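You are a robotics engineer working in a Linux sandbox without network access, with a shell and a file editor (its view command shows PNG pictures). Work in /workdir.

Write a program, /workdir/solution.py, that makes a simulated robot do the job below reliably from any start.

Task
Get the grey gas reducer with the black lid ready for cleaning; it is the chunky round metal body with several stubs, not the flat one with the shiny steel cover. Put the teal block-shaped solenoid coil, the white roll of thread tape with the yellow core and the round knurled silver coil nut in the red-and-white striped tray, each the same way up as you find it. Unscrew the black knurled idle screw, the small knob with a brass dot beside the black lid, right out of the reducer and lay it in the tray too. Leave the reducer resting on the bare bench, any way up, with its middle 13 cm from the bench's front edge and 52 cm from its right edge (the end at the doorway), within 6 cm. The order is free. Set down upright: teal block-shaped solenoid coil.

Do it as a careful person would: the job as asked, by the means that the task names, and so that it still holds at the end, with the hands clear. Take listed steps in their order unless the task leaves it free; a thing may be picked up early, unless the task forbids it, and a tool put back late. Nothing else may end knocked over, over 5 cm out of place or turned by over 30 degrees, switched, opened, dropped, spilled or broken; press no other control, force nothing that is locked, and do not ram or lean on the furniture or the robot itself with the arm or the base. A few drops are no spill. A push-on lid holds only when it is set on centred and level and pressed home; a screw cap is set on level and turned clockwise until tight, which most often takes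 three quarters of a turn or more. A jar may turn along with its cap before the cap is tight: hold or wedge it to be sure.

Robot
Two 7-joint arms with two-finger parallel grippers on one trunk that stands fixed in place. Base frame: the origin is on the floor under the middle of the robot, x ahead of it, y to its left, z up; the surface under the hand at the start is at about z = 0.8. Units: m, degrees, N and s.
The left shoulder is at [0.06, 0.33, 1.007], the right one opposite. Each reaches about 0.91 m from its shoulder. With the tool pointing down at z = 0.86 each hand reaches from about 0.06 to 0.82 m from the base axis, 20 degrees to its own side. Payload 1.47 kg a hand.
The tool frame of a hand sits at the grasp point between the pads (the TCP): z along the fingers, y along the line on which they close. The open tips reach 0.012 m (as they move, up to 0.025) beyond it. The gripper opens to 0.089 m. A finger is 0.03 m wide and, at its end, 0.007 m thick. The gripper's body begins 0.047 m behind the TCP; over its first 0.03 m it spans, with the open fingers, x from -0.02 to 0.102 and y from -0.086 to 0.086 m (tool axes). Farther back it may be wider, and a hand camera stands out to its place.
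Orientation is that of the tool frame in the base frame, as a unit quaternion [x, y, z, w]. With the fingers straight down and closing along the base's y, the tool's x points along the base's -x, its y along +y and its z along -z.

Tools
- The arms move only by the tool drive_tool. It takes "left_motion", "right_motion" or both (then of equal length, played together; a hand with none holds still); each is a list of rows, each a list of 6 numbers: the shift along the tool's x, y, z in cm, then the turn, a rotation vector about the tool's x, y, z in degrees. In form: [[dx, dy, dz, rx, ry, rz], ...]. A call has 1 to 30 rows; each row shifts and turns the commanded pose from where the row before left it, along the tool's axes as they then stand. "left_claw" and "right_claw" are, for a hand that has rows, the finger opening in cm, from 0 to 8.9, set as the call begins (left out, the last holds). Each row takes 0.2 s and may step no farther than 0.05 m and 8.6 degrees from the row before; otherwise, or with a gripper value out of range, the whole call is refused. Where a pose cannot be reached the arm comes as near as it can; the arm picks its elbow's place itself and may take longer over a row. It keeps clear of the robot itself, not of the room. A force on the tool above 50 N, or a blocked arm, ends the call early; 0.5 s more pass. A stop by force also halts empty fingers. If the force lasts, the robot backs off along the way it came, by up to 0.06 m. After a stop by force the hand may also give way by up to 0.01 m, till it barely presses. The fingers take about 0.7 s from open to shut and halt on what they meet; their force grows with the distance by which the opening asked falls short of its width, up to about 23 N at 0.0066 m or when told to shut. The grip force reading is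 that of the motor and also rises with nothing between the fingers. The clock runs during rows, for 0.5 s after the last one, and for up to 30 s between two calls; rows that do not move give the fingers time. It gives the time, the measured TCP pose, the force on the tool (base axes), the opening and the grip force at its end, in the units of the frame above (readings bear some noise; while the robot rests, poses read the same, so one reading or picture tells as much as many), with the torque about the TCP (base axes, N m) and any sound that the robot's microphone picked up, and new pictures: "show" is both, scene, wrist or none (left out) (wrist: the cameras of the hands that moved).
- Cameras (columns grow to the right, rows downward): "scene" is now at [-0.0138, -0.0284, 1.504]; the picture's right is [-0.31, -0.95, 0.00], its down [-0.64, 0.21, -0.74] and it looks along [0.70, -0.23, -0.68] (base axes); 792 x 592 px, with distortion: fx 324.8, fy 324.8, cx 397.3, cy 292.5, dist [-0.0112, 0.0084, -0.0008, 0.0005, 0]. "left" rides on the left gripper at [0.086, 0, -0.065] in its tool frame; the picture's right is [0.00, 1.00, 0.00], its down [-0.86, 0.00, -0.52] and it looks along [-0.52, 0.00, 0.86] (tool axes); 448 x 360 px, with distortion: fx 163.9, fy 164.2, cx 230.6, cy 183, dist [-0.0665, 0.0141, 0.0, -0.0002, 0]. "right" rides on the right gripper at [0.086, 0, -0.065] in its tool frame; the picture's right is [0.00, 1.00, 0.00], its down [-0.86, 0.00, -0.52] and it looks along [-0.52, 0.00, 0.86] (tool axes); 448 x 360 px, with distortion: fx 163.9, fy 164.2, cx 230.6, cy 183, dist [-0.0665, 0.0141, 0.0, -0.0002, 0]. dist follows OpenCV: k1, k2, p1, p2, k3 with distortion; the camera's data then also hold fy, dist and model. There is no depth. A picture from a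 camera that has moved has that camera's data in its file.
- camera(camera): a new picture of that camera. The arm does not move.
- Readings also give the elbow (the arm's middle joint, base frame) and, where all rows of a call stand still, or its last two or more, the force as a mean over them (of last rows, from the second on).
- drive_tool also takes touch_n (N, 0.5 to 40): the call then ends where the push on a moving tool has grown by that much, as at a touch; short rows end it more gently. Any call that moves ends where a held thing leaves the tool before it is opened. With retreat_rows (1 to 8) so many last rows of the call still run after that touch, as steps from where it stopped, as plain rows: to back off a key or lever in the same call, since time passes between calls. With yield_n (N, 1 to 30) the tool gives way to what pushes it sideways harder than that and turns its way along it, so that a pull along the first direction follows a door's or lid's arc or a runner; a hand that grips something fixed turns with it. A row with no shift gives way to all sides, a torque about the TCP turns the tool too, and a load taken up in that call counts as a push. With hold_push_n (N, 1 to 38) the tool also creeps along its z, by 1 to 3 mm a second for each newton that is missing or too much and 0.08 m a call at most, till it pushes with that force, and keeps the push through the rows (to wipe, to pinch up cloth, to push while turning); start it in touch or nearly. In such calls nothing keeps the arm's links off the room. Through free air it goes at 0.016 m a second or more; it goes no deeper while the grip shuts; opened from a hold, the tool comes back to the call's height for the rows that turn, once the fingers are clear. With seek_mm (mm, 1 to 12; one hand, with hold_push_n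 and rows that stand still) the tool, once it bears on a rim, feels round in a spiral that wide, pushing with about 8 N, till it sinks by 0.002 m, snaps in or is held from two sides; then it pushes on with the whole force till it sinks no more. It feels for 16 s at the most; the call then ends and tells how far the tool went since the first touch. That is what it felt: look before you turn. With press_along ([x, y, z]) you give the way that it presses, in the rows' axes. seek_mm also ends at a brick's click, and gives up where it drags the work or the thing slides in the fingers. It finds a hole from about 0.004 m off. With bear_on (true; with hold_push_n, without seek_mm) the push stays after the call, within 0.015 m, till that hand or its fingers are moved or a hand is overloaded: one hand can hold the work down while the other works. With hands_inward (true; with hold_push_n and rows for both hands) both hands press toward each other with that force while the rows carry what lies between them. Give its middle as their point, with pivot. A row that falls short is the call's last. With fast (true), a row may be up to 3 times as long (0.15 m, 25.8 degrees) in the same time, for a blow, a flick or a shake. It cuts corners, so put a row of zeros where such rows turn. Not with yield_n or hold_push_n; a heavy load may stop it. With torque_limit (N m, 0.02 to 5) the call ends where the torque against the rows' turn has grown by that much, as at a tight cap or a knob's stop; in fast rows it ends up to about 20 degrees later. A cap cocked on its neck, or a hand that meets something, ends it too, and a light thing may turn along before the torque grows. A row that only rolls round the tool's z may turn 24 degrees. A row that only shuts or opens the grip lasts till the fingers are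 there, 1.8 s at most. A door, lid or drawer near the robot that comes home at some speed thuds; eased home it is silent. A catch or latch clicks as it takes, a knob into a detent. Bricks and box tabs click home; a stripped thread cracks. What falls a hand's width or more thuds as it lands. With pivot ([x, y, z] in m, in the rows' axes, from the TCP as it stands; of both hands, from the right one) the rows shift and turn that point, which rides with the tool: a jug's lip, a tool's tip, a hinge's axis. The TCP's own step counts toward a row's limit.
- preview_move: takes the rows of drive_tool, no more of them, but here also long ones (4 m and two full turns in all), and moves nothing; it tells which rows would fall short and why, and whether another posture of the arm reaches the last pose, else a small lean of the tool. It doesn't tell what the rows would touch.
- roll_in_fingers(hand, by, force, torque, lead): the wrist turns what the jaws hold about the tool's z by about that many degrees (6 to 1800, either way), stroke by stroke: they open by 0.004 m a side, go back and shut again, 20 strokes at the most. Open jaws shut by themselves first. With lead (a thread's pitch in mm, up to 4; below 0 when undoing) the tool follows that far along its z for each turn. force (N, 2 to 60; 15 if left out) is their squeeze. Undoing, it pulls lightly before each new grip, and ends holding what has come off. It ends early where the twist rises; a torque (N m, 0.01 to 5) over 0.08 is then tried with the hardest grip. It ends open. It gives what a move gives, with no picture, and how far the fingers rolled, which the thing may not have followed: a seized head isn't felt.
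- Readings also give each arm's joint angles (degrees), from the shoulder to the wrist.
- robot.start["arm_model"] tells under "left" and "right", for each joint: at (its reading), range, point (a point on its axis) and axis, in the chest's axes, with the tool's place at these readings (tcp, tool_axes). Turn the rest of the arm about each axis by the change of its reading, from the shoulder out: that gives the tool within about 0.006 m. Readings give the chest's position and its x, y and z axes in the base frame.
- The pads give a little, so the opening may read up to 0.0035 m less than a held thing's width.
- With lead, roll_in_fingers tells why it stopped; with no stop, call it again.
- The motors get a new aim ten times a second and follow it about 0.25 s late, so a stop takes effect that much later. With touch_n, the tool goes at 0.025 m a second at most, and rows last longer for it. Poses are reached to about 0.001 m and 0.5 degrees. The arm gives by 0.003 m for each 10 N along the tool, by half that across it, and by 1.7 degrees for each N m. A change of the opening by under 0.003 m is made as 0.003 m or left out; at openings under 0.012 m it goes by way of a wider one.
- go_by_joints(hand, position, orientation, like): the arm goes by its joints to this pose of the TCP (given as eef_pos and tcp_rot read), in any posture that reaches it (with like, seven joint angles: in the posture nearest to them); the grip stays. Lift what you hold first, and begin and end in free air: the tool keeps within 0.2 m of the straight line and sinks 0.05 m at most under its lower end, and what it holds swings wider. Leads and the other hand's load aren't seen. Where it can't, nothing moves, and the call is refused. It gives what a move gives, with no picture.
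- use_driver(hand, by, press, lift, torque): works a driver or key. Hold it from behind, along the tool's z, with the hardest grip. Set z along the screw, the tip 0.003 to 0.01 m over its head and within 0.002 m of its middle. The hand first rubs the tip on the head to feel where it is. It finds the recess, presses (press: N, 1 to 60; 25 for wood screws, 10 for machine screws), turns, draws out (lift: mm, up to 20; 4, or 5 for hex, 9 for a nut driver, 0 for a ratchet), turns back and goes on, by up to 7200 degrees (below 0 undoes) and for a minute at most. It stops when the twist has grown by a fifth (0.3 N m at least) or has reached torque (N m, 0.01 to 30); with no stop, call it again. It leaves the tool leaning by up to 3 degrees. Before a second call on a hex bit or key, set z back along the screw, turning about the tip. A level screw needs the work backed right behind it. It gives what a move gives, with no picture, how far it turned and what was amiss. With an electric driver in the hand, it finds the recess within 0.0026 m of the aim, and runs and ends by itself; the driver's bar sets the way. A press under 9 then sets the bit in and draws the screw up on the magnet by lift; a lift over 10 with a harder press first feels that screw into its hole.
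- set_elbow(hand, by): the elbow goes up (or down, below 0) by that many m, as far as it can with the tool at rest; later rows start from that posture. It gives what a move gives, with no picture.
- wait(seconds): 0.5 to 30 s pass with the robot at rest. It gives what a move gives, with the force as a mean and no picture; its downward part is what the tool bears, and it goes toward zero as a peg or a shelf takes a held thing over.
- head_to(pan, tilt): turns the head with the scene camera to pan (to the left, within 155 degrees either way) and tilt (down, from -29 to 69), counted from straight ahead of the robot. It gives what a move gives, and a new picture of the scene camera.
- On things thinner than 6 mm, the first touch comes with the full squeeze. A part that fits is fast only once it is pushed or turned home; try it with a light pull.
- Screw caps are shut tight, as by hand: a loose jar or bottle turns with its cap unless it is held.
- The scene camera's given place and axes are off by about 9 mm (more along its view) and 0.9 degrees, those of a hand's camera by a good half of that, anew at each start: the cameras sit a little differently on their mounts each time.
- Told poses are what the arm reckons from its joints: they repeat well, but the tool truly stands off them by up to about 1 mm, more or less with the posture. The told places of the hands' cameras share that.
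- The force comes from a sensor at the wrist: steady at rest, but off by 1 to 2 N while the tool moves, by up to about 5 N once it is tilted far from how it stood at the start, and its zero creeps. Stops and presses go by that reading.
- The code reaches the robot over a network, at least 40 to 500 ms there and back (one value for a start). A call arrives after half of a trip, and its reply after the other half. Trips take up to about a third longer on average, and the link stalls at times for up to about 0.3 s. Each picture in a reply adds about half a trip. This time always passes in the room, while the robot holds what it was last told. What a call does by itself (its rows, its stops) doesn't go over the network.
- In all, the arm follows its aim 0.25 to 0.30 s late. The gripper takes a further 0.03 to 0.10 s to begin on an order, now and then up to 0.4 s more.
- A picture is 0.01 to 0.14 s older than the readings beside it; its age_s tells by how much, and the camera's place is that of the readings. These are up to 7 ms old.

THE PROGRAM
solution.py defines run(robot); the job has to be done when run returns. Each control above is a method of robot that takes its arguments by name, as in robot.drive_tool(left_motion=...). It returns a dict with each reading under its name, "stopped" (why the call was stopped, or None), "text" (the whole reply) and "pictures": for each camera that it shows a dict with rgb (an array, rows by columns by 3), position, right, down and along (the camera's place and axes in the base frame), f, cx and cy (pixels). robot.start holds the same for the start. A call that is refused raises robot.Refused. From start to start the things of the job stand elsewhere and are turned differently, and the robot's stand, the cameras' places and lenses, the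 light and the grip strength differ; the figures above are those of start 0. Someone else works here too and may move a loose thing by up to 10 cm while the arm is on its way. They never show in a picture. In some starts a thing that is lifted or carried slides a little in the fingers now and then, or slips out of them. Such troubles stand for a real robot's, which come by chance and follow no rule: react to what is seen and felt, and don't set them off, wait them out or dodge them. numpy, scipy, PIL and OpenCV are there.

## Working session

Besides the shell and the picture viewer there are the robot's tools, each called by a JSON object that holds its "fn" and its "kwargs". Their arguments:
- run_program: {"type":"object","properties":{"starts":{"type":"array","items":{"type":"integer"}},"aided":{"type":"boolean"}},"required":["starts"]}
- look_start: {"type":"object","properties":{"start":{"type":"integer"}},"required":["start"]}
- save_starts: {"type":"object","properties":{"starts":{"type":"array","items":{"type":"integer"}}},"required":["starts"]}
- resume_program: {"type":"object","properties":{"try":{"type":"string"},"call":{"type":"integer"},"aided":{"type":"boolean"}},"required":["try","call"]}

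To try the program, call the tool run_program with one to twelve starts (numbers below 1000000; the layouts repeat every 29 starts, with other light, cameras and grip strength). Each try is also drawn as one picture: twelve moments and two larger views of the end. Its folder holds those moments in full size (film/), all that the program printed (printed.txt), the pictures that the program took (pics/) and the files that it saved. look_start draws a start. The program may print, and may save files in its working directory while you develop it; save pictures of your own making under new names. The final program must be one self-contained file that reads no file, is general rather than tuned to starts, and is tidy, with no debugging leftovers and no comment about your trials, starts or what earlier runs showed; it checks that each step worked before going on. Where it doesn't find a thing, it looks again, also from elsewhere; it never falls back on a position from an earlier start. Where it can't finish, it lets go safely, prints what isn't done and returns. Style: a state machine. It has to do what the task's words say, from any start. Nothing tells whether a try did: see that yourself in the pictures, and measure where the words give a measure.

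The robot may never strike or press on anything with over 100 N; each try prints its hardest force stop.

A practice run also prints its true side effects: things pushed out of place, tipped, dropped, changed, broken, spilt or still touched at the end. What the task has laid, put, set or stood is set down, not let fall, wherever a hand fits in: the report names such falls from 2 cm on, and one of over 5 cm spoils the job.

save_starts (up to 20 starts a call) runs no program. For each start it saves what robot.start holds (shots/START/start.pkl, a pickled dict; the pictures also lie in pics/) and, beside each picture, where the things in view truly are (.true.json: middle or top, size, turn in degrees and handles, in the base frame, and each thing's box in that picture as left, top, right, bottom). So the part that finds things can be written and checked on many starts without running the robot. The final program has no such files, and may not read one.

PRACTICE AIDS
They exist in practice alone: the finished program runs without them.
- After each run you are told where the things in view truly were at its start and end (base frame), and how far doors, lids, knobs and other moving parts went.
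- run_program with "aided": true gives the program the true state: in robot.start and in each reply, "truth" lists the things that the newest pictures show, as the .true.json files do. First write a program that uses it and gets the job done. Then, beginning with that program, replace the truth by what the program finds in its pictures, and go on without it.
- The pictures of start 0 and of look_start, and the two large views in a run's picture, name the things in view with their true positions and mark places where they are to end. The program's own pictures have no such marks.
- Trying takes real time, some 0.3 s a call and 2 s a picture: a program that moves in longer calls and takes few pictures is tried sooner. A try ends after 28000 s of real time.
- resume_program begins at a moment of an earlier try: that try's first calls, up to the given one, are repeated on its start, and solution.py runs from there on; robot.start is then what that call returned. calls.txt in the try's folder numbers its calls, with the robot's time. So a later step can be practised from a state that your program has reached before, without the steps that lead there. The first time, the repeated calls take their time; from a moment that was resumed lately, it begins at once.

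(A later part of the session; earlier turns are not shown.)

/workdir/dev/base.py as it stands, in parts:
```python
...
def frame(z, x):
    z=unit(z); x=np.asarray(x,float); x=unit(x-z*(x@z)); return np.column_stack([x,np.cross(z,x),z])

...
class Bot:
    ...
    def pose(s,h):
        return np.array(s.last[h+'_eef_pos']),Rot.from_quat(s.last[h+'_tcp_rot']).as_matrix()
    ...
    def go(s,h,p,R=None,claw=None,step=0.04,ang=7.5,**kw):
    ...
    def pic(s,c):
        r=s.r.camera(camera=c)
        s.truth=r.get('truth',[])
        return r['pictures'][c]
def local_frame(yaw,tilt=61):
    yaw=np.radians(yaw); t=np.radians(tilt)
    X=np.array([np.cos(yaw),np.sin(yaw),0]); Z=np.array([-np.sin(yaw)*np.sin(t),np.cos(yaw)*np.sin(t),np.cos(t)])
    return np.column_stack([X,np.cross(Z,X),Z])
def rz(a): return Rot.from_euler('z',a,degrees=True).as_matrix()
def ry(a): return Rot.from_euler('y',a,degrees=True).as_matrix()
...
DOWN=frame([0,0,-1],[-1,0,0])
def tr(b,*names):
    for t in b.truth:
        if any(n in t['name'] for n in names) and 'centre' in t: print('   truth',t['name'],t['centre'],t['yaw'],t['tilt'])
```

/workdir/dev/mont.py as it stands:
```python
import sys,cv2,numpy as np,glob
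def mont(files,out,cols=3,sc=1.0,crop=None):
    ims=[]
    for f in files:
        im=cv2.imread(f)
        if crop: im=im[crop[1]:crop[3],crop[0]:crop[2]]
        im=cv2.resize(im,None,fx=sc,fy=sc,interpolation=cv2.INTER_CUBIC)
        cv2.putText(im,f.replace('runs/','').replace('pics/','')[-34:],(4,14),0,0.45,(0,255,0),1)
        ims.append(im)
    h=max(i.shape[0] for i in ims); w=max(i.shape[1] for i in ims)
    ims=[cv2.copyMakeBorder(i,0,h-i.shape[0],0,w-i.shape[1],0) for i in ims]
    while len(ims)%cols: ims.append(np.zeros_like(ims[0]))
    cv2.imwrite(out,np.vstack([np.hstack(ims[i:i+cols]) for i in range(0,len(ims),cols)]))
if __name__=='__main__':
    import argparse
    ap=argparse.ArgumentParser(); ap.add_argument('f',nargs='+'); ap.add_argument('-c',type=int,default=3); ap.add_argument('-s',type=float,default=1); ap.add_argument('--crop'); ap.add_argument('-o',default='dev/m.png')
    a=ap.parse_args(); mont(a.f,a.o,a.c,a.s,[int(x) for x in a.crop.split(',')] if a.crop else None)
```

```bash
cd /workdir; d=$(ls -d runs/* | tail -1); cat $d/printed.txt | head -40; grep truth $d/printed.txt;  python3 dev/mont.py $d/pics/0*right.png $d/pics/1*right.png -c 6 -s 2 --crop 160,170,290,300
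```

```text
go left [0.3  0.45 1.15] err [-0.4  0.1  0.1] 0.36 F [0.1, -0.4, 0.1] T [0.03, 0.0, 0.0] open 0.0889 0.1 J [51.7, -58.4, -34.1, 116.0, -31.3, 113.8, -161.7]
go right [ 0.55 -0.12  1.05] err [-0.2 -0.1 -0.1] 0.26 F [-0.7, -0.1, -0.9] T [0.02, -0.12, -0.1] open 0.0268 0.0 J [98.5, -37.7, -80.0, 126.3, 30.6, 35.5, -158.3]
go right [ 0.593 -0.048  0.95 ] err [-0.3  0.6  0.1] 0.25 F [-0.5, -0.7, -0.2] T [-0.01, -0.09, -0.07] open 0.0268 0.0 J [127.4, -51.7, -100.2, 121.5, 17.8, 17.9, -156.6]
go right [ 0.598 -0.022  0.935] err [ 1.3 -0.6 -0.8] 0.34 F [0.1, -0.9, -0.9] T [0.08, -0.07, 0.0] open 0.0268 0.1 J [133.9, -53.1, -103.7, 118.8, 16.9, 15.3, -155.9]
go right [ 0.602 -0.005  0.926] err [-0.6  0.3  0.9] 0.26 F [-0.4, -0.4, -0.1] T [-0.03, -0.08, -0.06] open 0.0268 0.1 J [137.4, -55.0, -105.0, 117.6, 16.3, 12.9, -155.9]
t13.2 p[ 72.8 -34.9  80.3] r[-0.2  0.2 30.2] F[0.4 0.5 0.4] T[-0.01  0.09  0.04] o0.0268 g0.2  
0 close t15.2 p[ 72.5 -35.6  80.4] r[-0.4  0.1 29.9] F[-0.8 -0.8  0.5] T[-0.1   0.15  0.06] o0.0187 g18.3  
0 roll  t17.3 p[ 72.2 -35.2  80.8] r[  0.2  -0.3 -30.1] F[-1.1 -0.5  0.3] T[0.04 0.09 0.06] o0.0187 g18.0  
   truth black-lidded gas reducer [0.682, 0.032, 0.857] 168.0 61
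   truth black knurled idle screw [0.606, 0.019, 0.912] -152.0 61
0 open  t20.4 p[ 73.  -35.4  80.5] r[-0.1  0.1 29.9] F[0.1 0.4 0.3] T[-0.02  0.13  0.04] o0.0268 g0.0  
1 close t22.3 p[ 72.6 -35.8  80.6] r[-0.3  0.  30. ] F[-0.8 -0.2  0.4] T[-0.04  0.17  0.06] o0.0179 g16.2  
1 roll  t24.4 p[ 72.3 -35.2  81.4] r[  0.2  -0.2 -30.1] F[-0.7  0.4  0.7] T[0.05 0.11 0.04] o0.0179 g16.5  
1 open  t27.0 p[ 72.7 -35.4  81.3] r[-0.2 -0.1 30.1] F[0.4 0.6 0.4] T[0.   0.12 0.04] o0.0273 g0.1  
2 close t28.9 p[ 72.3 -35.7  81.6] r[-0.3 -0.  30.1] F[-0.7 -0.3  0.4] T[-0.07  0.11  0.05] o0.0187 g16.5  
2 roll  t31.0 p[ 72.3 -35.1  81.8] r[  0.   -0.1 -29.8] F[-0.5  0.2  0.6] T[-0.01  0.13  0.05] o0.0187 g16.2  
2 open  t33.5 p[ 72.4 -34.8  81.5] r[ 0.1 -0.1 30. ] F[0.3 0.7 0.3] T[0.01 0.1  0.03] o0.0268 g0.0  
3 close t35.4 p[ 72.  -35.2  81.8] r[-0.  -0.1 29.8] F[-0.8 -0.3  0.3] T[-0.05  0.16  0.05] o0.0187 g17.3  
3 roll  t37.5 p[ 72.  -35.4  81.9] r[  0.2  -0.1 -30. ] F[-1.1 -0.4  0.6] T[0.05 0.12 0.06] o0.0187 g17.7  
3 open  t40.0 p[ 72.4 -35.1  81.6] r[ 0.2  0.1 29.9] F[0.2 0.6 0.2] T[0.01 0.09 0.03] o0.0268 g0.1  
4 close t42.2 p[ 72.2 -35.5  81.6] r[-0.1 -0.2 30.1] F[-0.2 -0.4  0.3] T[-0.03  0.1   0.03] o0.0185 g17.0  
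4 roll  t44.3 p[ 72.  -35.3  81.9] r[  0.   -0.1 -29.9] F[0.3 0.1 0.4] T[0.11 0.15 0.05] o0.0185 g17.0  
   truth black-lidded gas reducer [0.682, 0.033, 0.857] 168.0 61
   truth black knurled idle screw [0.606, 0.019, 0.912] 123.0 61
4 open  t47.4 p[ 72.9 -35.4  82.2] r[-0.1 -0.1 30.1] F[0.3 0.6 0.4] T[0.01 0.08 0.05] o0.0273 g0.1  
5 close t49.3 p[ 72.5 -35.6  82.4] r[-0.2 -0.2 30.1] F[-0.5 -0.   0.3] T[-0.03  0.1   0.04] o0.0187 g17.3  
5 roll  t51.4 p[ 72.6 -35.3  82.6] r[ -0.2  -0.3 -29.9] F[-0.3 -0.   0.4] T[0.08 0.17 0.04] o0.0187 g16.6  
5 open  t53.9 p[ 72.4 -35.   81.9] r[-0.3  0.1 30.1] F[ 0.2  0.7 -0.1] T[-0.02  0.1   0.04] o0.0268 g0.0  
6 close t55.8 p[ 72.1 -35.   81.9] r[-0.2  0.3 30.1] F[-0.2  0.2  0.1] T[-0.03  0.13  0.05] o0.0187 g17.1  
6 roll  t57.9 p[ 72.  -35.3  82.2] r[  0.1  -0.1 -30.1] F[-0.9 -0.2 -0.4] T[0.1  0.15 0.06] o0.0187 g17.4  
6 open  t60.4 p[ 72.8 -34.7  82.8] r[-0.3  0.1 30.2] F[0.1 1.  0.4] T[-0.02  0.1   0.05] o0.0268 g0.0  
7 close t62.3 p[ 72.4 -35.1  83. ] r[-0.4 -0.  30.2] F[-0.6 -0.4  0.5] T[-0.06  0.11  0.03] o0.0185 g17.0  
7 roll  t64.4 p[ 72.1 -35.4  83.1] r[ -0.1   0.  -30. ] F[-0.5 -0.3  0.6] T[0.02 0.11 0.05] o0.0185 g17.7  
7 open  t66.9 p[ 72.4 -35.1  82.5] r[ 0. -0. 30.] F[0.5 0.8 0.4] T[-0.06  0.11  0.04] o0.0273 g0.1  
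8 close t68.8 p[ 72.4 -35.1  82.7] r[ 0. -0. 30.] F[0.3 0.6 0.4] T[-0.02  0.11  0.04] o0.0187 g16.7  
8 roll  t71.0 p[ 72.2 -35.4  82.8] r[  0.1  -0.2 -30.2] F[0.  0.3 0.2] T[0.08 0.13 0.03] o0.0187 g16.5  
   truth black-lidded gas reducer [0.681, 0.033, 0.857] 168.0 61
   truth black knurled idle screw [0.605, 0.019, 0.912] -14.0 61
8 open  t74.1 p[ 72.8 -34.8  82.7] r[-0.3  0.1 30.1] F[0.1 0.7 0.4] T[-0.03  0.09  0.05] o0.0268 g0.0  
9 close t76.0 p[ 72.4 -35.   82.8] r[-0.3  0.2 30. ] F[-0.7  0.1  0.4] T[-0.02  0.06  0.05] o0.0187 g17.5  
   truth black-lidded gas reducer [0.682, 0.032, 0.857] 168.0 61
   truth black knurled idle screw [0.606, 0.019, 0.912] -152.0 61
   truth black-lidded gas reducer [0.682, 0.033, 0.857] 168.0 61
   truth black knurled idle screw [0.606, 0.019, 0.912] 123.0 61
   truth black-lidded gas reducer [0.681, 0.033, 0.857] 168.0 61
   truth black knurled idle screw [0.605, 0.019, 0.912] -14.0 61
   truth black-lidded gas reducer [0.681, 0.033, 0.857] 168.0 61
   truth black knurled idle screw [0.605, 0.018, 0.913] -156.0 61
   truth black-lidded gas reducer [0.681, 0.033, 0.857] 168.0 61
   truth black knurled idle screw [0.605, 0.017, 0.913] 123.0 61
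   truth black-lidded gas reducer [0.681, 0.033, 0.857] 168.0 61
   truth black knurled idle screw [0.604, 0.017, 0.913] -14.0 61
   truth black-lidded gas reducer [0.681, 0.033, 0.857] 168.0 61
   truth black knurled idle screw [0.604, 0.016, 0.914] -155.0 61
   truth black-lidded gas reducer [0.681, 0.033, 0.857] 168.0 61
   truth black knurled idle screw [0.604, 0.016, 0.914] 125.0 61
   truth black-lidded gas reducer [0.681, 0.033, 0.857] 168.0 61
   truth black knurled idle screw [0.604, 0.015, 0.914] -55.0 61
   truth black-lidded gas reducer [0.681, 0.033, 0.857] 168.0 61
   truth black knurled idle screw [0.604, 0.015, 0.914] -13.0 61
   truth black-lidded gas reducer [0.681, 0.033, 0.857] 168.0 61
   truth black knurled idle screw [0.604, 0.015, 0.915] 25.0 61
   truth black-lidded gas reducer [0.681, 0.033, 0.857] 168.0 61
   truth black knurled idle screw [0.604, 0.015, 0.915] 125.0 61
   truth black-lidded gas reducer [0.681, 0.033, 0.857] 168.0 61
   truth black knurled idle screw [0.604, 0.015, 0.915] 167.0 61
   truth black-lidded gas reducer [0.681, 0.033, 0.857] 168.0 61
   truth black knurled idle screw [0.604, 0.015, 0.915] -155.0 61
   truth black-lidded gas reducer [0.681, 0.033, 0.857] 168.0 61
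   truth black knurled idle screw [0.604, 0.015, 0.915] -55.0 61
   truth black-lidded gas reducer [0.681, 0.033, 0.857] 168.0 61
   truth black knurled idle screw [0.603, 0.015, 0.915] -13.0 61
   truth black-lidded gas reducer [0.681, 0.033, 0.857] 168.0 61
   truth black knurled idle screw [0.603, 0.014, 0.915] 26.0 61
```

View /workdir/dev/m.png

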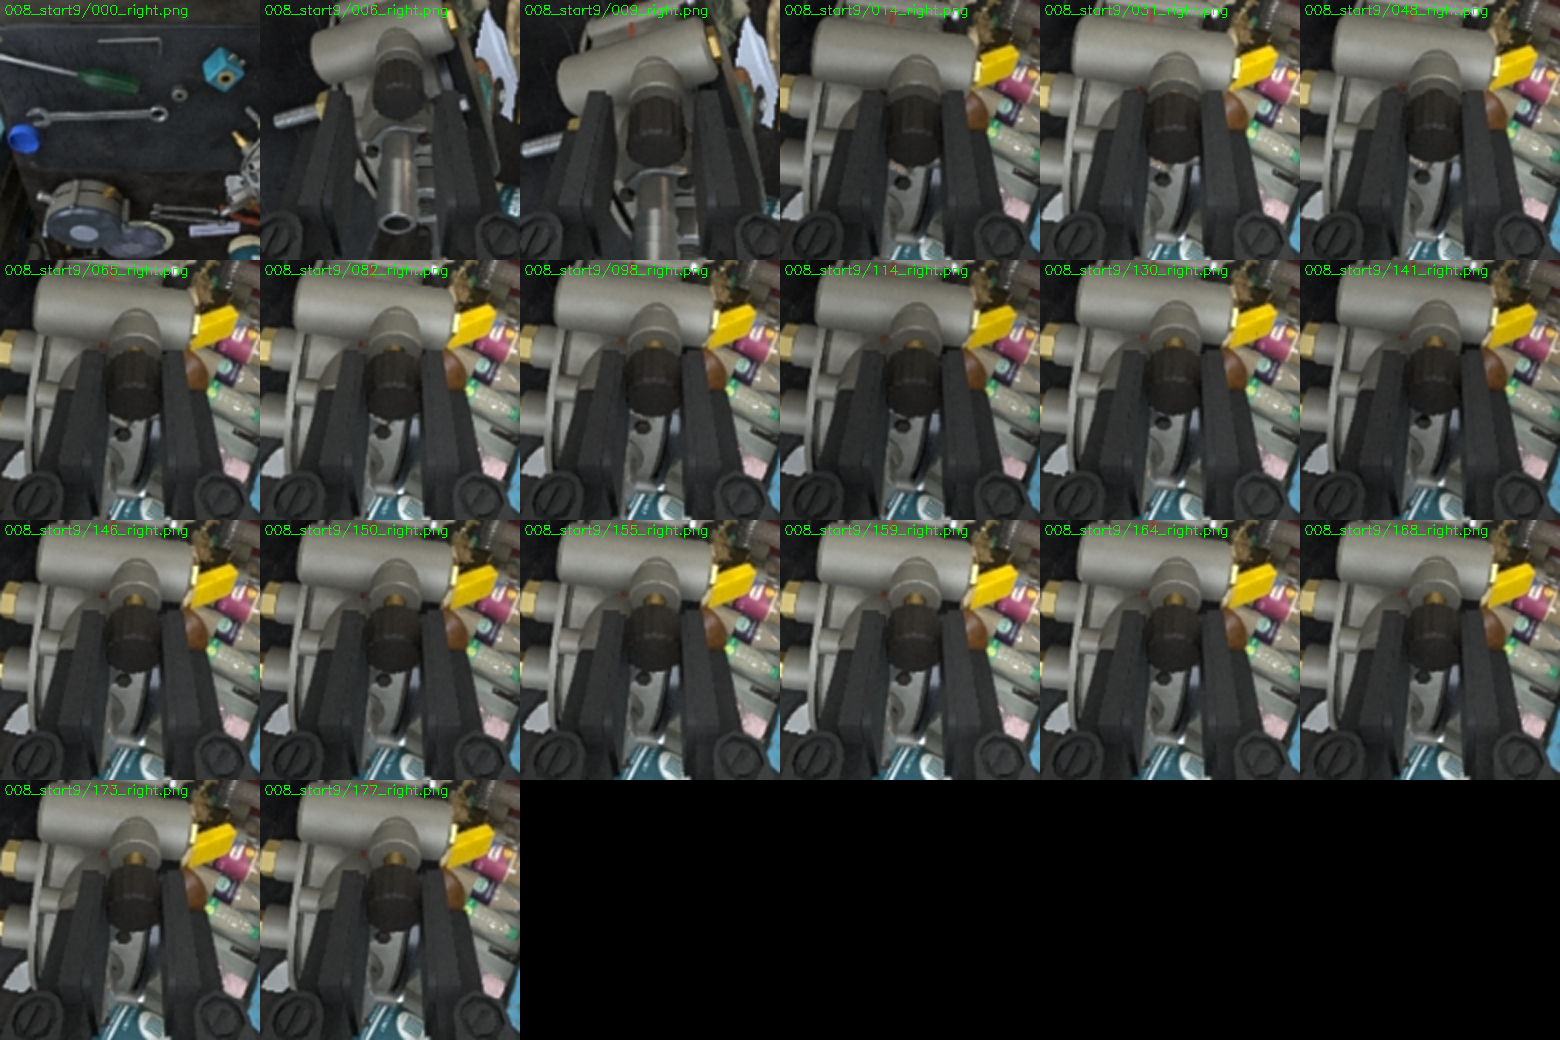

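```bash
cd /workdir; cat > dev/e6.py <<'E'
def run(robot):
    b=Bot(robot)
    C=np.array([0.683,0.032,0.857]); L=local_frame(168)
    W=lambda *l: C+L@np.array(l)/1000
    h='right'
    R0=frame(-L[:,2],L[:,0]); R=R0@rz(20)
    Z=[0]*6
    def d(rows,claw=None,**k):
        a={'right_motion':rows}
        if claw is not None: a['right_claw']=claw
        b.last=r=robot.drive_tool(**a,**k); p,Rr=b.pose(h)
        f=np.array(r.get('right_mean force',r['right_force'])); b.f=f@L; b.l=(p-C)@L*1000
        return f"p{np.round((p-C)@L*1000,1)} F{np.round(f@L,1)} o{r['right_opening']} {r['stopped'] or ''} {r.get('sound','')}"
    print(d([Z]*3)); f0=b.f
    for i in range(40,100):
        z=80+i/6
        d([[0,0,(b.l[2]-z)/10,0,0,0]]+[Z]*3,1.0)
        s=d([[0,0,-0.005,0,0,-20]]*3+[Z]*3); f1=b.f; l1=b.l
        s2=d([[0,0,-0.05,0,0,0]]*3+[Z]*3)
        print(i,s,'|',s2,'dF',round(b.f[2]-f1[2],1),'dz',round(b.l[2]-l1[2],1))
        if b.f[2]-f0[2]>-0.7:
            print('more',d([[0,0,-0.05,0,0,0]]*3+[Z]*3))
            if b.f[2]-f0[2]>-0.7:
                b.pic(h); tr(b,'reducer','idle')
                for k in range(3):
                    print('out',d([[0,0,-0.1,0,0,0]]*6+[Z]*3)); b.pic(h); tr(b,'reducer','idle')
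                break
        if i%6==0:
            b.pic(h); tr(b,'reducer','idle')
        d([[0,0,0.15,0,0,0]])
        d([Z]*2+[[0,0,0,0,0,20]]*3+[Z]*2,2.7)
E
cat dev/base.py dev/e6.py > solution.py; tail -3 runs/008_start9/calls.txt
```

```text
143 282.8 s drive_tool
144 283.2 s camera
145 285.9 s drive_tool
```

{"fn": "resume_program", "kwargs": {"try": "008_start9", "call": 145, "aided": true}}

```text
start 9: the program ran to its end; ended at 306 s after 12 calls; force stops 0; side effects: idle screw is still touched; picture: runs/009_start9/film.png
truly, at the start (base frame, m): teal solenoid coil middle [0.545, -0.052, 0.825], turned -125.0 degrees; striped card tray top [0.36, -0.12, 0.802], turned -90.0 degrees; thread tape spool middle [0.531, 0.036, 0.813], turned 76.0 degrees; knurled coil nut middle [0.605, -0.11, 0.811], turned -90.0 degrees; black-lidded gas reducer middle [0.683, 0.032, 0.857], turned 168.0 degrees; bench front strip top [0.36, 0.23, 0.8], turned -90.0 degrees; striped card tray middle [0.36, -0.12, 0.81], turned -90.0 degrees; hex key middle [0.525, -0.181, 0.807], turned -88.0 degrees; black knurled idle screw middle [0.607, 0.019, 0.912], turned 168.0 degrees; green screwdriver middle [0.562, -0.266, 0.817], turned -107.0 degrees; 19 mm spanner middle [0.655, -0.238, 0.809], turned -87.0 degrees
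truly, at the end (base frame, m): teal solenoid coil middle [0.545, -0.052, 0.825], turned -125.0 degrees; striped card tray top [0.36, -0.12, 0.802], turned -90.0 degrees; thread tape spool middle [0.531, 0.036, 0.813], turned 76.0 degrees; knurled coil nut middle [0.605, -0.11, 0.811], turned -90.0 degrees; black-lidded gas reducer middle [0.671, 0.028, 0.858], turned 176.0 degrees; bench front strip top [0.36, 0.23, 0.8], turned -90.0 degrees; black knurled idle screw middle [0.599, 0.0, 0.918], turned 127.0 degrees; hex key middle [0.525, -0.181, 0.807], turned -88.0 degrees; green screwdriver middle [0.562, -0.266, 0.817], turned -107.0 degrees; 19 mm spanner middle [0.655, -0.238, 0.809], turned -87.0 degrees; striped card tray middle [0.36, -0.12, 0.81], turned -90.0 degrees; crumpled clear wrapper middle [0.846, 0.041, 0.803], its own corners [[0.808, 0.08, 0.8], [0.83, -0.01, 0.802], [0.883, 0.004, 0.8], [0.861, 0.094, 0.8]], 99% lying open; black hose elbow middle [0.835, 0.139, 0.811], turned -90.0 degrees; 10 mm spanner middle [0.938, -0.076, 0.803], turned -96.0 degrees; blue jar lid middle [0.705, -0.362, 0.813], turned -90.0 degrees; orange pliers middle [0.962, 0.085, 0.806], turned -128.0 degrees
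p[ 72.3 -35.   92.3] F[0.3 0.8 0.3] o0.0268  
40 p[ 72.3 -35.8  89.9] F[ 2.6 -0.1  7.1] o0.0179   | p[ 72.4 -35.8  89.8] F[1.3 0.2 3.7] o0.0179   dF -3.3 dz -0.1
more p[ 72.4 -35.7  89.9] F[ 0.4 -1.3  1.7] o0.0179  
   truth black-lidded gas reducer [0.681, 0.033, 0.857] 168.0 61
   truth black knurled idle screw [0.603, 0.015, 0.915] 125.0 61
out p[ 72.5 -33.8  93.4] F[-2.4 -0.  -5.6] o0.0179  
   truth black-lidded gas reducer [0.678, 0.035, 0.857] 172.0 61
   truth black knurled idle screw [0.602, 0.011, 0.915] 127.0 61
out p[ 73.1 -31.2  99. ] F[-1.6  4.  -5.7] o0.0179  
   truth black-lidded gas reducer [0.674, 0.032, 0.858] 174.0 61
   truth black knurled idle screw [0.6, 0.005, 0.915] 127.0 61
out p[ 72.6 -30.5 105.2] F[-1.8  4.5 -6. ] o0.0179  
   truth black-lidded gas reducer [0.671, 0.028, 0.858] 176.0 60
   truth black knurled idle screw [0.599, 0.0, 0.918] 127.0 60
```

```bash
cd /workdir; d=$(ls -d runs/* | tail -1); cat $d/printed.txt;  python3 dev/mont.py $d/pics/*right.png -c 6 -s 2 --crop 160,170,290,300
```

```text
p[ 72.3 -35.   92.3] F[0.3 0.8 0.3] o0.0268  
40 p[ 72.3 -35.8  89.9] F[ 2.6 -0.1  7.1] o0.0179   | p[ 72.4 -35.8  89.8] F[1.3 0.2 3.7] o0.0179   dF -3.3 dz -0.1
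more p[ 72.4 -35.7  89.9] F[ 0.4 -1.3  1.7] o0.0179  
   truth black-lidded gas reducer [0.681, 0.033, 0.857] 168.0 61
   truth black knurled idle screw [0.603, 0.015, 0.915] 125.0 61
out p[ 72.5 -33.8  93.4] F[-2.4 -0.  -5.6] o0.0179  
   truth black-lidded gas reducer [0.678, 0.035, 0.857] 172.0 61
   truth black knurled idle screw [0.602, 0.011, 0.915] 127.0 61
out p[ 73.1 -31.2  99. ] F[-1.6  4.  -5.7] o0.0179  
   truth black-lidded gas reducer [0.674, 0.032, 0.858] 174.0 61
   truth black knurled idle screw [0.6, 0.005, 0.915] 127.0 61
out p[ 72.6 -30.5 105.2] F[-1.8  4.5 -6. ] o0.0179  
   truth black-lidded gas reducer [0.671, 0.028, 0.858] 176.0 60
   truth black knurled idle screw [0.599, 0.0, 0.918] 127.0 60
```

View /workdir/dev/m.png

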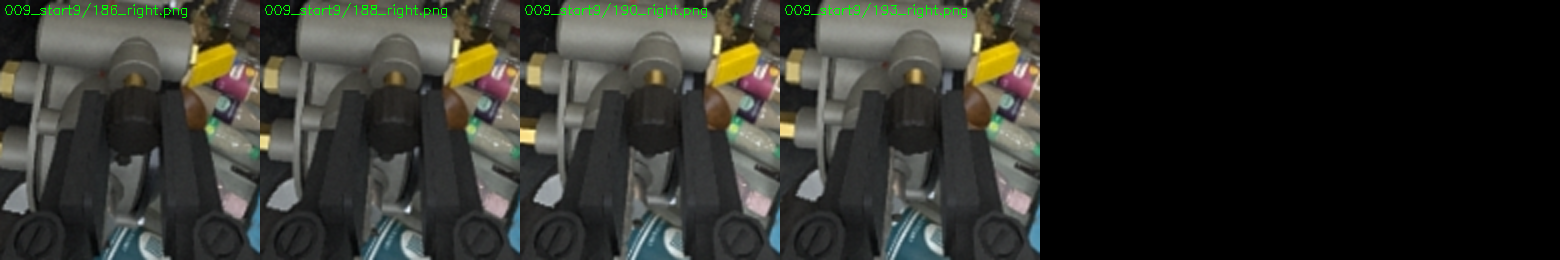

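```bash
cd /workdir; python3 - <<'E'
s=open('dev/e6.py').read()
s=s.replace("d([[0,0,(b.l[2]-z)/10,0,0,0]]+[Z]*3,1.0)","d([[0,0,(b.l[2]-z)/10,0,0,0]]); d([Z]*3,1.0)")
open('dev/e6.py','w').write(s)
E
cat dev/base.py dev/e6.py > solution.py
```

```text
(no output)
```

{"fn": "resume_program", "kwargs": {"try": "008_start9", "call": 145, "aided": true}}

```text
start 9: the program ran to its end; ended at 579 s after 167 calls; force stops 0; side effects: idle screw is still touched; picture: runs/010_start9/film.png
truly, at the start (base frame, m): teal solenoid coil middle [0.545, -0.052, 0.825], turned -125.0 degrees; striped card tray top [0.36, -0.12, 0.802], turned -90.0 degrees; thread tape spool middle [0.531, 0.036, 0.813], turned 76.0 degrees; knurled coil nut middle [0.605, -0.11, 0.811], turned -90.0 degrees; black-lidded gas reducer middle [0.683, 0.032, 0.857], turned 168.0 degrees; bench front strip top [0.36, 0.23, 0.8], turned -90.0 degrees; striped card tray middle [0.36, -0.12, 0.81], turned -90.0 degrees; hex key middle [0.525, -0.181, 0.807], turned -88.0 degrees; black knurled idle screw middle [0.607, 0.019, 0.912], turned 168.0 degrees; green screwdriver middle [0.562, -0.266, 0.817], turned -107.0 degrees; 19 mm spanner middle [0.655, -0.238, 0.809], turned -87.0 degrees
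truly, at the end (base frame, m): teal solenoid coil middle [0.545, -0.052, 0.825], turned -125.0 degrees; striped card tray top [0.36, -0.12, 0.802], turned -90.0 degrees; thread tape spool middle [0.531, 0.036, 0.813], turned 76.0 degrees; knurled coil nut middle [0.605, -0.11, 0.811], turned -90.0 degrees; black-lidded gas reducer middle [0.679, 0.032, 0.857], turned 169.0 degrees; bench front strip top [0.36, 0.23, 0.8], turned -90.0 degrees; black knurled idle screw middle [0.599, -0.01, 0.929], turned 170.0 degrees; hex key middle [0.525, -0.181, 0.807], turned -88.0 degrees; green screwdriver middle [0.562, -0.266, 0.817], turned -107.0 degrees; 19 mm spanner middle [0.655, -0.238, 0.809], turned -87.0 degrees; striped card tray middle [0.36, -0.12, 0.81], turned -90.0 degrees; crumpled clear wrapper middle [0.846, 0.041, 0.803], its own corners [[0.808, 0.08, 0.8], [0.83, -0.01, 0.802], [0.883, 0.004, 0.8], [0.861, 0.094, 0.8]], 99% lying open; black hose elbow middle [0.835, 0.139, 0.811], turned -90.0 degrees; blue jar lid middle [0.705, -0.362, 0.813], turned -90.0 degrees; 10 mm spanner middle [0.938, -0.076, 0.803], turned -96.0 degrees; orange pliers middle [0.962, 0.085, 0.806], turned -128.0 degrees
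0179   dF -2.4 dz 0.0
53 p[ 72.8 -35.   88.7] F[-0.4 -0.4 -1.7] o0.0187   | p[ 72.8 -34.8  89. ] F[-1.5 -1.5 -3.8] o0.0187   dF -2.1 dz 0.3
54 p[ 73.  -34.6  89.5] F[0.4 0.9 0.5] o0.0187   | p[ 73.  -34.6  89.5] F[-1.1 -0.4 -2.1] o0.0187   dF -2.6 dz 0.0
   truth black-lidded gas reducer [0.68, 0.032, 0.857] 169.0 61
   truth black knurled idle screw [0.602, 0.011, 0.916] -152.0 61
55 p[ 72.9 -34.9  89.5] F[1.2 1.  0.5] o0.0179   | p[ 72.7 -35.1  89.6] F[ 0.3 -0.2 -1.8] o0.0179   dF -2.3 dz 0.1
56 p[ 72.5 -35.2  89. ] F[-0.   0.5  0.1] o0.0187   | p[ 73.1 -34.5  89.1] F[-1.3 -1.  -2.8] o0.0187   dF -2.8 dz 0.1
57 p[ 72.2 -35.2  89.7] F[1.2 0.8 0.3] o0.0187   | p[ 72.6 -34.9  89.7] F[-0.2 -0.5 -1.7] o0.0187   dF -2.0 dz 0.0
58 p[ 73.1 -34.6  89.6] F[0.7 0.9 0.5] o0.0179   | p[ 73.2 -34.6  89.6] F[-0.3 -0.4 -1.9] o0.0179   dF -2.4 dz 0.0
59 p[ 73.1 -34.7  89.2] F[1.3 1.  0.7] o0.0187   | p[ 72.6 -35.1  89.3] F[ 0.7 -0.4 -1.8] o0.0187   dF -2.5 dz 0.1
60 p[ 72.7 -34.8  90. ] F[1.1 0.8 0.8] o0.0187   | p[ 73.  -34.8  90.1] F[-0.4 -0.5 -1.7] o0.0187   dF -2.5 dz 0.1
   truth black-lidded gas reducer [0.68, 0.032, 0.858] 169.0 61
   truth black knurled idle screw [0.602, 0.009, 0.917] -148.0 60
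61 p[ 72.8 -34.8  90.6] F[-0.   1.   0.7] o0.0185   | p[ 72.9 -34.8  90.8] F[-0.8 -0.3 -1.6] o0.0185   dF -2.3 dz 0.1
62 p[ 73.1 -35.1  90.8] F[1.2 1.  0.8] o0.0187   | p[ 73.1 -35.   90.8] F[-0.2 -0.3 -1.7] o0.0187   dF -2.5 dz -0.0
63 p[ 72.5 -35.3  90.6] F[2.1 0.4 0.8] o0.0187   | p[ 73.3 -34.9  90.7] F[ 1.3 -0.5 -2. ] o0.0187   dF -2.8 dz 0.1
64 p[ 72.7 -34.6  90.8] F[0.3 0.7 0.7] o0.0185   | p[ 72.7 -34.6  90.8] F[-0.5 -0.5 -1.5] o0.0185   dF -2.2 dz 0.0
65 p[ 72.8 -35.1  91.3] F[0.9 1.2 0.6] o0.0187   | p[ 72.9 -35.1  92.6] F[0.7 1.3 1. ] o0.0187   dF 0.4 dz 1.3
more p[ 72.2 -35.2  94.2] F[0.1 0.9 0.3] o0.0187  
   truth black-lidded gas reducer [0.679, 0.032, 0.857] 169.0 61
   truth black knurled idle screw [0.603, 0.006, 0.92] 170.0 60
out p[ 72.5 -35.  100.8] F[0.3 0.7 0.4] o0.0187  
   truth black-lidded gas reducer [0.679, 0.032, 0.857] 169.0 61
   truth black knurled idle screw [0.601, 0.0, 0.923] 170.0 60
out p[ 72.6 -34.7 106.2] F[0.1 0.9 0.5] o0.0187  
   truth black-lidded gas reducer [0.679, 0.032, 0.857] 169.0 61
   truth black knurled idle screw [0.6, -0.005, 0.925] 170.0 60
out p[ 72.1 -34.9 112.8] F[0.2 1.  0.3] o0.0187  
   truth black-lidded gas reducer [0.679, 0.032, 0.857] 169.0 61
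   truth black knurled idle screw [0.599, -0.01, 0.929] 170.0 60
```

```bash
cd /workdir; d=$(ls -d runs/* | tail -1); cat $d/printed.txt;  python3 dev/mont.py $d/pics/*right.png -c 6 -s 2 --crop 160,170,290,300
```

```text
p[ 72.3 -35.   92.3] F[0.3 0.8 0.3] o0.0268  
40 p[ 72.6 -35.5  86.8] F[0.7 0.2 0.1] o0.0179   | p[ 72.7 -35.3  86.8] F[-1.4 -1.7 -3.8] o0.0179   dF -4.0 dz 0.1
41 p[ 72.6 -35.7  86.6] F[ 2.5 -0.1  0. ] o0.0187   | p[ 73.  -35.2  87.2] F[ 1.3 -1.1 -3. ] o0.0187   dF -3.0 dz 0.6
42 p[ 72.7 -35.3  86.9] F[0.5 0.6 0.3] o0.0187   | p[ 72.8 -35.2  87. ] F[-0.8 -0.7 -2.2] o0.0187   dF -2.5 dz 0.1
   truth black-lidded gas reducer [0.68, 0.033, 0.857] 168.0 61
   truth black knurled idle screw [0.603, 0.013, 0.915] -153.0 61
43 p[ 72.5 -35.1  87.5] F[0.5 0.4 0.5] o0.0179   | p[ 72.6 -35.   87.6] F[-0.6 -0.4 -1.6] o0.0179   dF -2.1 dz 0.0
44 p[ 73.2 -35.3  87.7] F[0.7 0.4 0.3] o0.0187   | p[ 73.3 -35.3  87.8] F[-0.3 -0.5 -1.9] o0.0187   dF -2.2 dz 0.0
45 p[ 72.5 -35.1  87.5] F[0.4 0.4 0.1] o0.0187   | p[ 72.6 -35.   87.6] F[-1.9 -1.6 -4. ] o0.0187   dF -4.1 dz 0.1
46 p[ 72.8 -35.   88.1] F[0.3 0.2 0.3] o0.0179   | p[ 72.8 -34.9  88.1] F[-1.  -0.8 -2.1] o0.0179   dF -2.5 dz 0.1
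47 p[ 73.  -35.   87.8] F[1.2 0.6 0.5] o0.0187   | p[ 72.9 -34.9  88. ] F[ 0.3 -1.3 -3.1] o0.0187   dF -3.6 dz 0.3
48 p[ 72.9 -34.9  88.4] F[0.8 0.7 0.5] o0.0187   | p[ 72.9 -34.9  88.4] F[-0.8 -0.6 -1.9] o0.0187   dF -2.4 dz 0.0
   truth black-lidded gas reducer [0.68, 0.033, 0.857] 168.0 61
   truth black knurled idle screw [0.603, 0.012, 0.916] -152.0 61
49 p[ 72.8 -35.   88.3] F[0.2 0.5 0.4] o0.0179   | p[ 72.7 -35.   88.4] F[-1.2 -0.7 -1.9] o0.0179   dF -2.4 dz 0.1
50 p[ 73.  -34.9  88.4] F[0.5 0.8 0.2] o0.0187   | p[ 73.1 -35.   88.5] F[-0.9 -0.4 -2. ] o0.0187   dF -2.2 dz 0.1
51 p[ 72.8 -34.8  88.3] F[1.6 0.8 0.5] o0.0187   | p[ 72.6 -35.2  88.8] F[ 0.8 -0.2 -1.9] o0.0187   dF -2.4 dz 0.5
52 p[ 72.6 -35.   88.9] F[0.3 0.6 0.4] o0.0179   | p[ 72.7 -35.   89. ] F[-1.2 -0.6 -2. ] o0.0179   dF -2.4 dz 0.0
53 p[ 72.8 -35.   88.7] F[-0.4 -0.4 -1.7] o0.0187   | p[ 72.8 -34.8  89. ] F[-1.5 -1.5 -3.8] o0.0187   dF -2.1 dz 0.3
54 p[ 73.  -34.6  89.5] F[0.4 0.9 0.5] o0.0187   | p[ 73.  -34.6  89.5] F[-1.1 -0.4 -2.1] o0.0187   dF -2.6 dz 0.0
   truth black-lidded gas reducer [0.68, 0.032, 0.857] 169.0 61
   truth black knurled idle screw [0.602, 0.011, 0.916] -152.0 61
55 p[ 72.9 -34.9  89.5] F[1.2 1.  0.5] o0.0179   | p[ 72.7 -35.1  89.6] F[ 0.3 -0.2 -1.8] o0.0179   dF -2.3 dz 0.1
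56 p[ 72.5 -35.2  89. ] F[-0.   0.5  0.1] o0.0187   | p[ 73.1 -34.5  89.1] F[-1.3 -1.  -2.8] o0.0187   dF -2.8 dz 0.1
57 p[ 72.2 -35.2  89.7] F[1.2 0.8 0.3] o0.0187   | p[ 72.6 -34.9  89.7] F[-0.2 -0.5 -1.7] o0.0187   dF -2.0 dz 0.0
58 p[ 73.1 -34.6  89.6] F[0.7 0.9 0.5] o0.0179   | p[ 73.2 -34.6  89.6] F[-0.3 -0.4 -1.9] o0.0179   dF -2.4 dz 0.0
59 p[ 73.1 -34.7  89.2] F[1.3 1.  0.7] o0.0187   | p[ 72.6 -35.1  89.3] F[ 0.7 -0.4 -1.8] o0.0187   dF -2.5 dz 0.1
60 p[ 72.7 -34.8  90. ] F[1.1 0.8 0.8] o0.0187   | p[ 73.  -34.8  90.1] F[-0.4 -0.5 -1.7] o0.0187   dF -2.5 dz 0.1
   truth black-lidded gas reducer [0.68, 0.032, 0.858] 169.0 61
   truth black knurled idle screw [0.602, 0.009, 0.917] -148.0 60
61 p[ 72.8 -34.8  90.6] F[-0.   1.   0.7] o0.0185   | p[ 72.9 -34.8  90.8] F[-0.8 -0.3 -1.6] o0.0185   dF -2.3 dz 0.1
62 p[ 73.1 -35.1  90.8] F[1.2 1.  0.8] o0.0187   | p[ 73.1 -35.   90.8] F[-0.2 -0.3 -1.7] o0.0187   dF -2.5 dz -0.0
63 p[ 72.5 -35.3  90.6] F[2.1 0.4 0.8] o0.0187   | p[ 73.3 -34.9  90.7] F[ 1.3 -0.5 -2. ] o0.0187   dF -2.8 dz 0.1
64 p[ 72.7 -34.6  90.8] F[0.3 0.7 0.7] o0.0185   | p[ 72.7 -34.6  90.8] F[-0.5 -0.5 -1.5] o0.0185   dF -2.2 dz 0.0
65 p[ 72.8 -35.1  91.3] F[0.9 1.2 0.6] o0.0187   | p[ 72.9 -35.1  92.6] F[0.7 1.3 1. ] o0.0187   dF 0.4 dz 1.3
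more p[ 72.2 -35.2  94.2] F[0.1 0.9 0.3] o0.0187  
   truth black-lidded gas reducer [0.679, 0.032, 0.857] 169.0 61
   truth black knurled idle screw [0.603, 0.006, 0.92] 170.0 60
out p[ 72.5 -35.  100.8] F[0.3 0.7 0.4] o0.0187  
   truth black-lidded gas reducer [0.679, 0.032, 0.857] 169.0 61
   truth black knurled idle screw [0.601, 0.0, 0.923] 170.0 60
out p[ 72.6 -34.7 106.2] F[0.1 0.9 0.5] o0.0187  
   truth black-lidded gas reducer [0.679, 0.032, 0.857] 169.0 61
   truth black knurled idle screw [0.6, -0.005, 0.925] 170.0 60
out p[ 72.1 -34.9 112.8] F[0.2 1.  0.3] o0.0187  
   truth black-lidded gas reducer [0.679, 0.032, 0.857] 169.0 61
   truth black knurled idle screw [0.599, -0.01, 0.929] 170.0 60
```

View /workdir/dev/m.png

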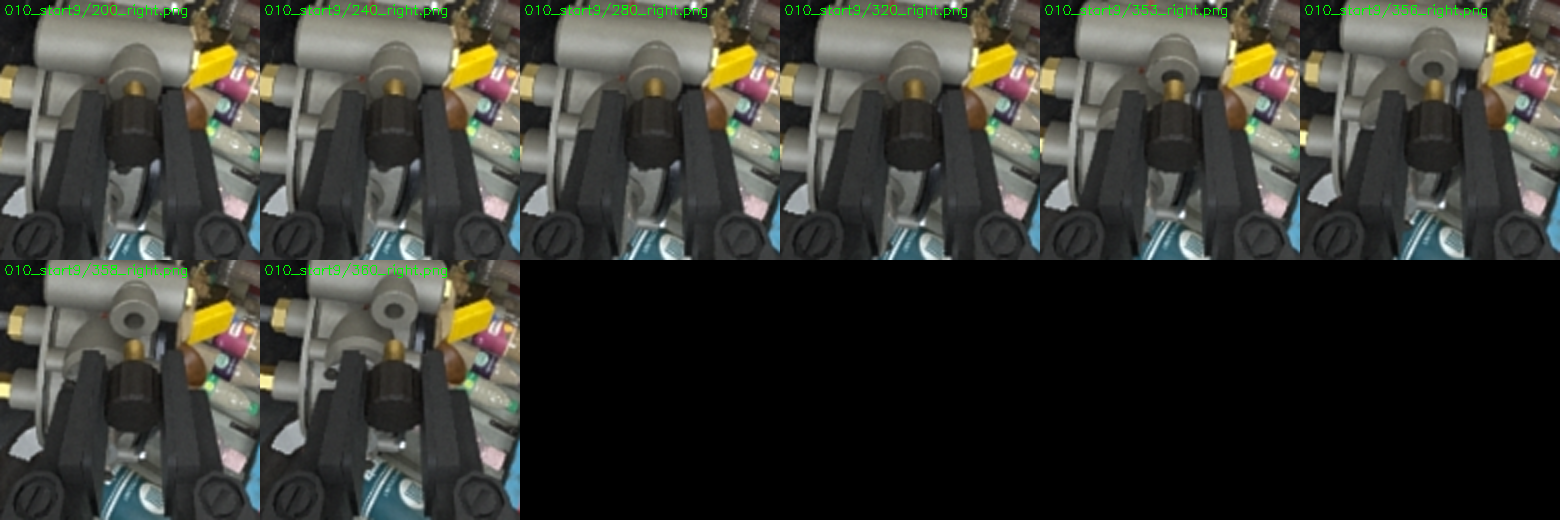

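```bash
cd /workdir; cat > dev/e7.py <<'E'
def run(robot):
    b=Bot(robot); h='right'
    sh=lambda r:print({k:v for k,v in r.items() if not k.startswith(('left','right_j','right_el','chest','head','truth','pictures','text'))})
    print(robot.preview_move(right_motion=[[0,0,10,0,0,0],[-50,20,0,0,0,0],[0,0,0,0,0,-90]]))
    print(robot.preview_move(right_motion=[[0,0,10,0,0,0]]))
    print(robot.preview_move(right_motion=[[0,0,10,0,0,-100]]))
    print(robot.preview_move(right_motion=[[-38,0,30,0,0,0]]))
    b.go('left',[0.3,0.45,1.15])
    for row in ([0.004,0,0,0,0,0.04],[0.014,0,0,0,0,0.14],[0.1,0,0,0,0,0.004]):
        p0,R0=b.pose(h); b.last=robot.drive_tool(right_motion=[row]*30); p1,R1=b.pose(h)
        print(row,(p1-p0)@R0*1000,np.degrees(Rot.from_matrix(R0.T@R1).as_rotvec()))
    for c,tilt in ((8.9,0),(6.5,0),(4,0),(2,0),(0,0),(2,-20),(2,30),(2,55)):
        b.go(h,[0.36,0.08,0.90])
        b.go(h,[0.36,0.08,0.85],DOWN@ry(tilt) if tilt<=0 else rz(-130)@DOWN@ry(tilt),claw=c)
        r=b.go(h,[0.36,0.08,0.80],step=0.002,touch_n=2.5); sh(r); print(b.pose(h)[1][:,2])
    b.go(h,[0.36,0.08,0.95])
    r=robot.go_by_joints(hand=h,position=[0.5,-0.2,1.0],orientation=[0,1,0,0],like=[65,-20,-24,97,-8,101,-140]); print(r['text'])
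    r=robot.head_to(pan=-5,tilt=50); print(r.keys())
    r=robot.camera(camera='left'); print(r.keys(), r['text'], {k:v for k,v in r['pictures']['left'].items() if k!='rgb'})
E
cat dev/base.py dev/e7.py > solution.py
```

```text
(no output)
```

{"fn": "run_program", "kwargs": {"starts": [9], "aided": true}}

```text
start 9: the program ran to its end; ended at 94 s after 36 calls; force stops 0; side effects: none; picture: runs/011_start9/film.png
truly, at the start (base frame, m): teal solenoid coil middle [0.545, -0.052, 0.825], turned -125.0 degrees; striped card tray top [0.36, -0.12, 0.802], turned -90.0 degrees; thread tape spool middle [0.531, 0.036, 0.813], turned 76.0 degrees; knurled coil nut middle [0.605, -0.11, 0.811], turned -90.0 degrees; black-lidded gas reducer middle [0.683, 0.032, 0.857], turned 168.0 degrees; bench front strip top [0.36, 0.23, 0.8], turned -90.0 degrees; striped card tray middle [0.36, -0.12, 0.81], turned -90.0 degrees; hex key middle [0.525, -0.181, 0.807], turned -88.0 degrees; black knurled idle screw middle [0.607, 0.019, 0.912], turned 168.0 degrees; green screwdriver middle [0.562, -0.266, 0.817], turned -107.0 degrees; 19 mm spanner middle [0.655, -0.238, 0.809], turned -87.0 degrees
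truly, at the end (base frame, m): teal solenoid coil middle [0.545, -0.052, 0.825], turned -125.0 degrees; striped card tray top [0.36, -0.12, 0.802], turned -90.0 degrees; thread tape spool middle [0.531, 0.036, 0.813], turned 76.0 degrees; knurled coil nut middle [0.605, -0.11, 0.811], turned -90.0 degrees; black-lidded gas reducer middle [0.683, 0.032, 0.857], turned 168.0 degrees; bench front strip top [0.36, 0.23, 0.8], turned -90.0 degrees; hex key middle [0.525, -0.181, 0.807], turned -88.0 degrees; green screwdriver middle [0.562, -0.266, 0.817], turned -107.0 degrees; 19 mm spanner middle [0.655, -0.238, 0.809], turned -87.0 degrees; striped card tray middle [0.36, -0.12, 0.81], turned -90.0 degrees; black knurled idle screw middle [0.607, 0.019, 0.912], turned 168.0 degrees; blue jar lid middle [0.705, -0.362, 0.813], turned -90.0 degrees; hex cover bolt middle [0.892, -0.199, 0.857], turned -125.0 degrees; steel reducer cover middle [0.905, -0.275, 0.862], turned -125.0 degrees; flat gas reducer middle [0.901, -0.292, 0.827], turned -125.0 degrees
o right [0.36 0.08 0.8 ] err [ 0.2  0.1 26.5] 0.28 F [-0.5, -0.6, 0.6] T [-0.02, -0.08, -0.01] open 0.02 0.1 J [112.8, 51.2, -64.7, 150.4, -21.1, -58.1, 54.3]
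{'stopped': "stopped in row 15 (right hand): the force on the tool changed by as much as was asked; the commanded pose now lies on the row's line, as far along as the tool got", 'time_s': 84.1, 'right_eef_pos': [0.3602, 0.0801, 0.8265], 'right_tcp_rot': [0.804, 0.374, 0.419, -0.195], 'right_force': [-0.5, -0.6, 0.6], 'right_torque': [-0.02, -0.08, -0.01], 'right_opening': 0.02, 'right_grip_force': 0.1, "right joints allow a turn about the tool's z of": [290.0, -50.0], 'stopped in row 15 (right hand)': "the force on the tool changed by as much as was asked; the commanded pose now lies on the row's line, as far along as the tool got"}
[ 0.52795641  0.6270485  -0.57277588]
go right [0.36 0.08 0.95] err [ 0.1 -0.3 -0.2] 0.15 F [-0.2, -0.2, -0.3] T [-0.02, -0.08, -0.02] open 0.02 0.1 J [141.3, 26.3, -100.2, 152.0, -41.3, -34.8, 52.7]
time_s: 91.1
left_eef_pos: [0.2997, 0.4496, 1.1501]
left_tcp_rot: [0.0, 1.0, 0.0, -0.001]
left_force: [-0.1, 0.2, -0.2]
left_torque: [-0.03, -0.04, 0.0]
left_opening: 0.0889
left_grip_force: 0.0
left_joint angles: [51.7, -58.2, -34.0, 116.0, -31.3, 113.8, -161.7]
left_elbow: [-0.0569, 0.5259, 1.1979]
right_eef_pos: [0.5001, -0.2003, 1.0002]
right_tcp_rot: [-0.001, 1.0, -0.002, 0.0]
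right_force: [0.6, 0.5, 0.0]
right_torque: [-0.06, 0.1, 0.01]
right_opening: 0.02
right_grip_force: 0.0
right_joint angles: [66.1, -4.8, -48.1, 114.9, -4.0, 68.4, -160.5]
right_elbow: [0.1001, -0.336, 1.3019]
chest position: [0.0, 0.0001, 1.0071]
chest axes: [[1.0, 0.0, 0.0], [0.0, 1.0, 0.0], [0.0, 0.0, 1.0]]
head pan, tilt: [-14.3, 50.3]
dict_keys(['stopped', 'text', 'time_s', 'left_eef_pos', 'left_tcp_rot', 'left_force', 'left_torque', 'left_opening', 'left_grip_force', 'left_joint angles', 'left_elbow', 'right_eef_pos', 'right_tcp_rot', 'right_force', 'right_torque', 'right_opening', 'right_grip_force', 'right_joint angles', 'right_elbow', 'chest position', 'chest axes', 'head pan, tilt', 'truth', 'pictures'])
dict_keys(['stopped', 'text', 'taken', 'truth', 'pictures']) taken {'position': array([0.2132, 0.4499, 1.2154]), 'right': array([0.0014, 1.    , 0.0022]), 'down': array([ 0.8563, -0.0024,  0.5163]), 'along': array([ 0.5163,  0.0011, -0.8563]), 'f': 163.9, 'cx': 230.6, 'cy': 183.0, 'fy': 164.2, 'dist': array([-0.0665,  0.0141,  0.    , -0.0002,  0.    ]), 'model': 'radial', 'age_s': 0.109}
```

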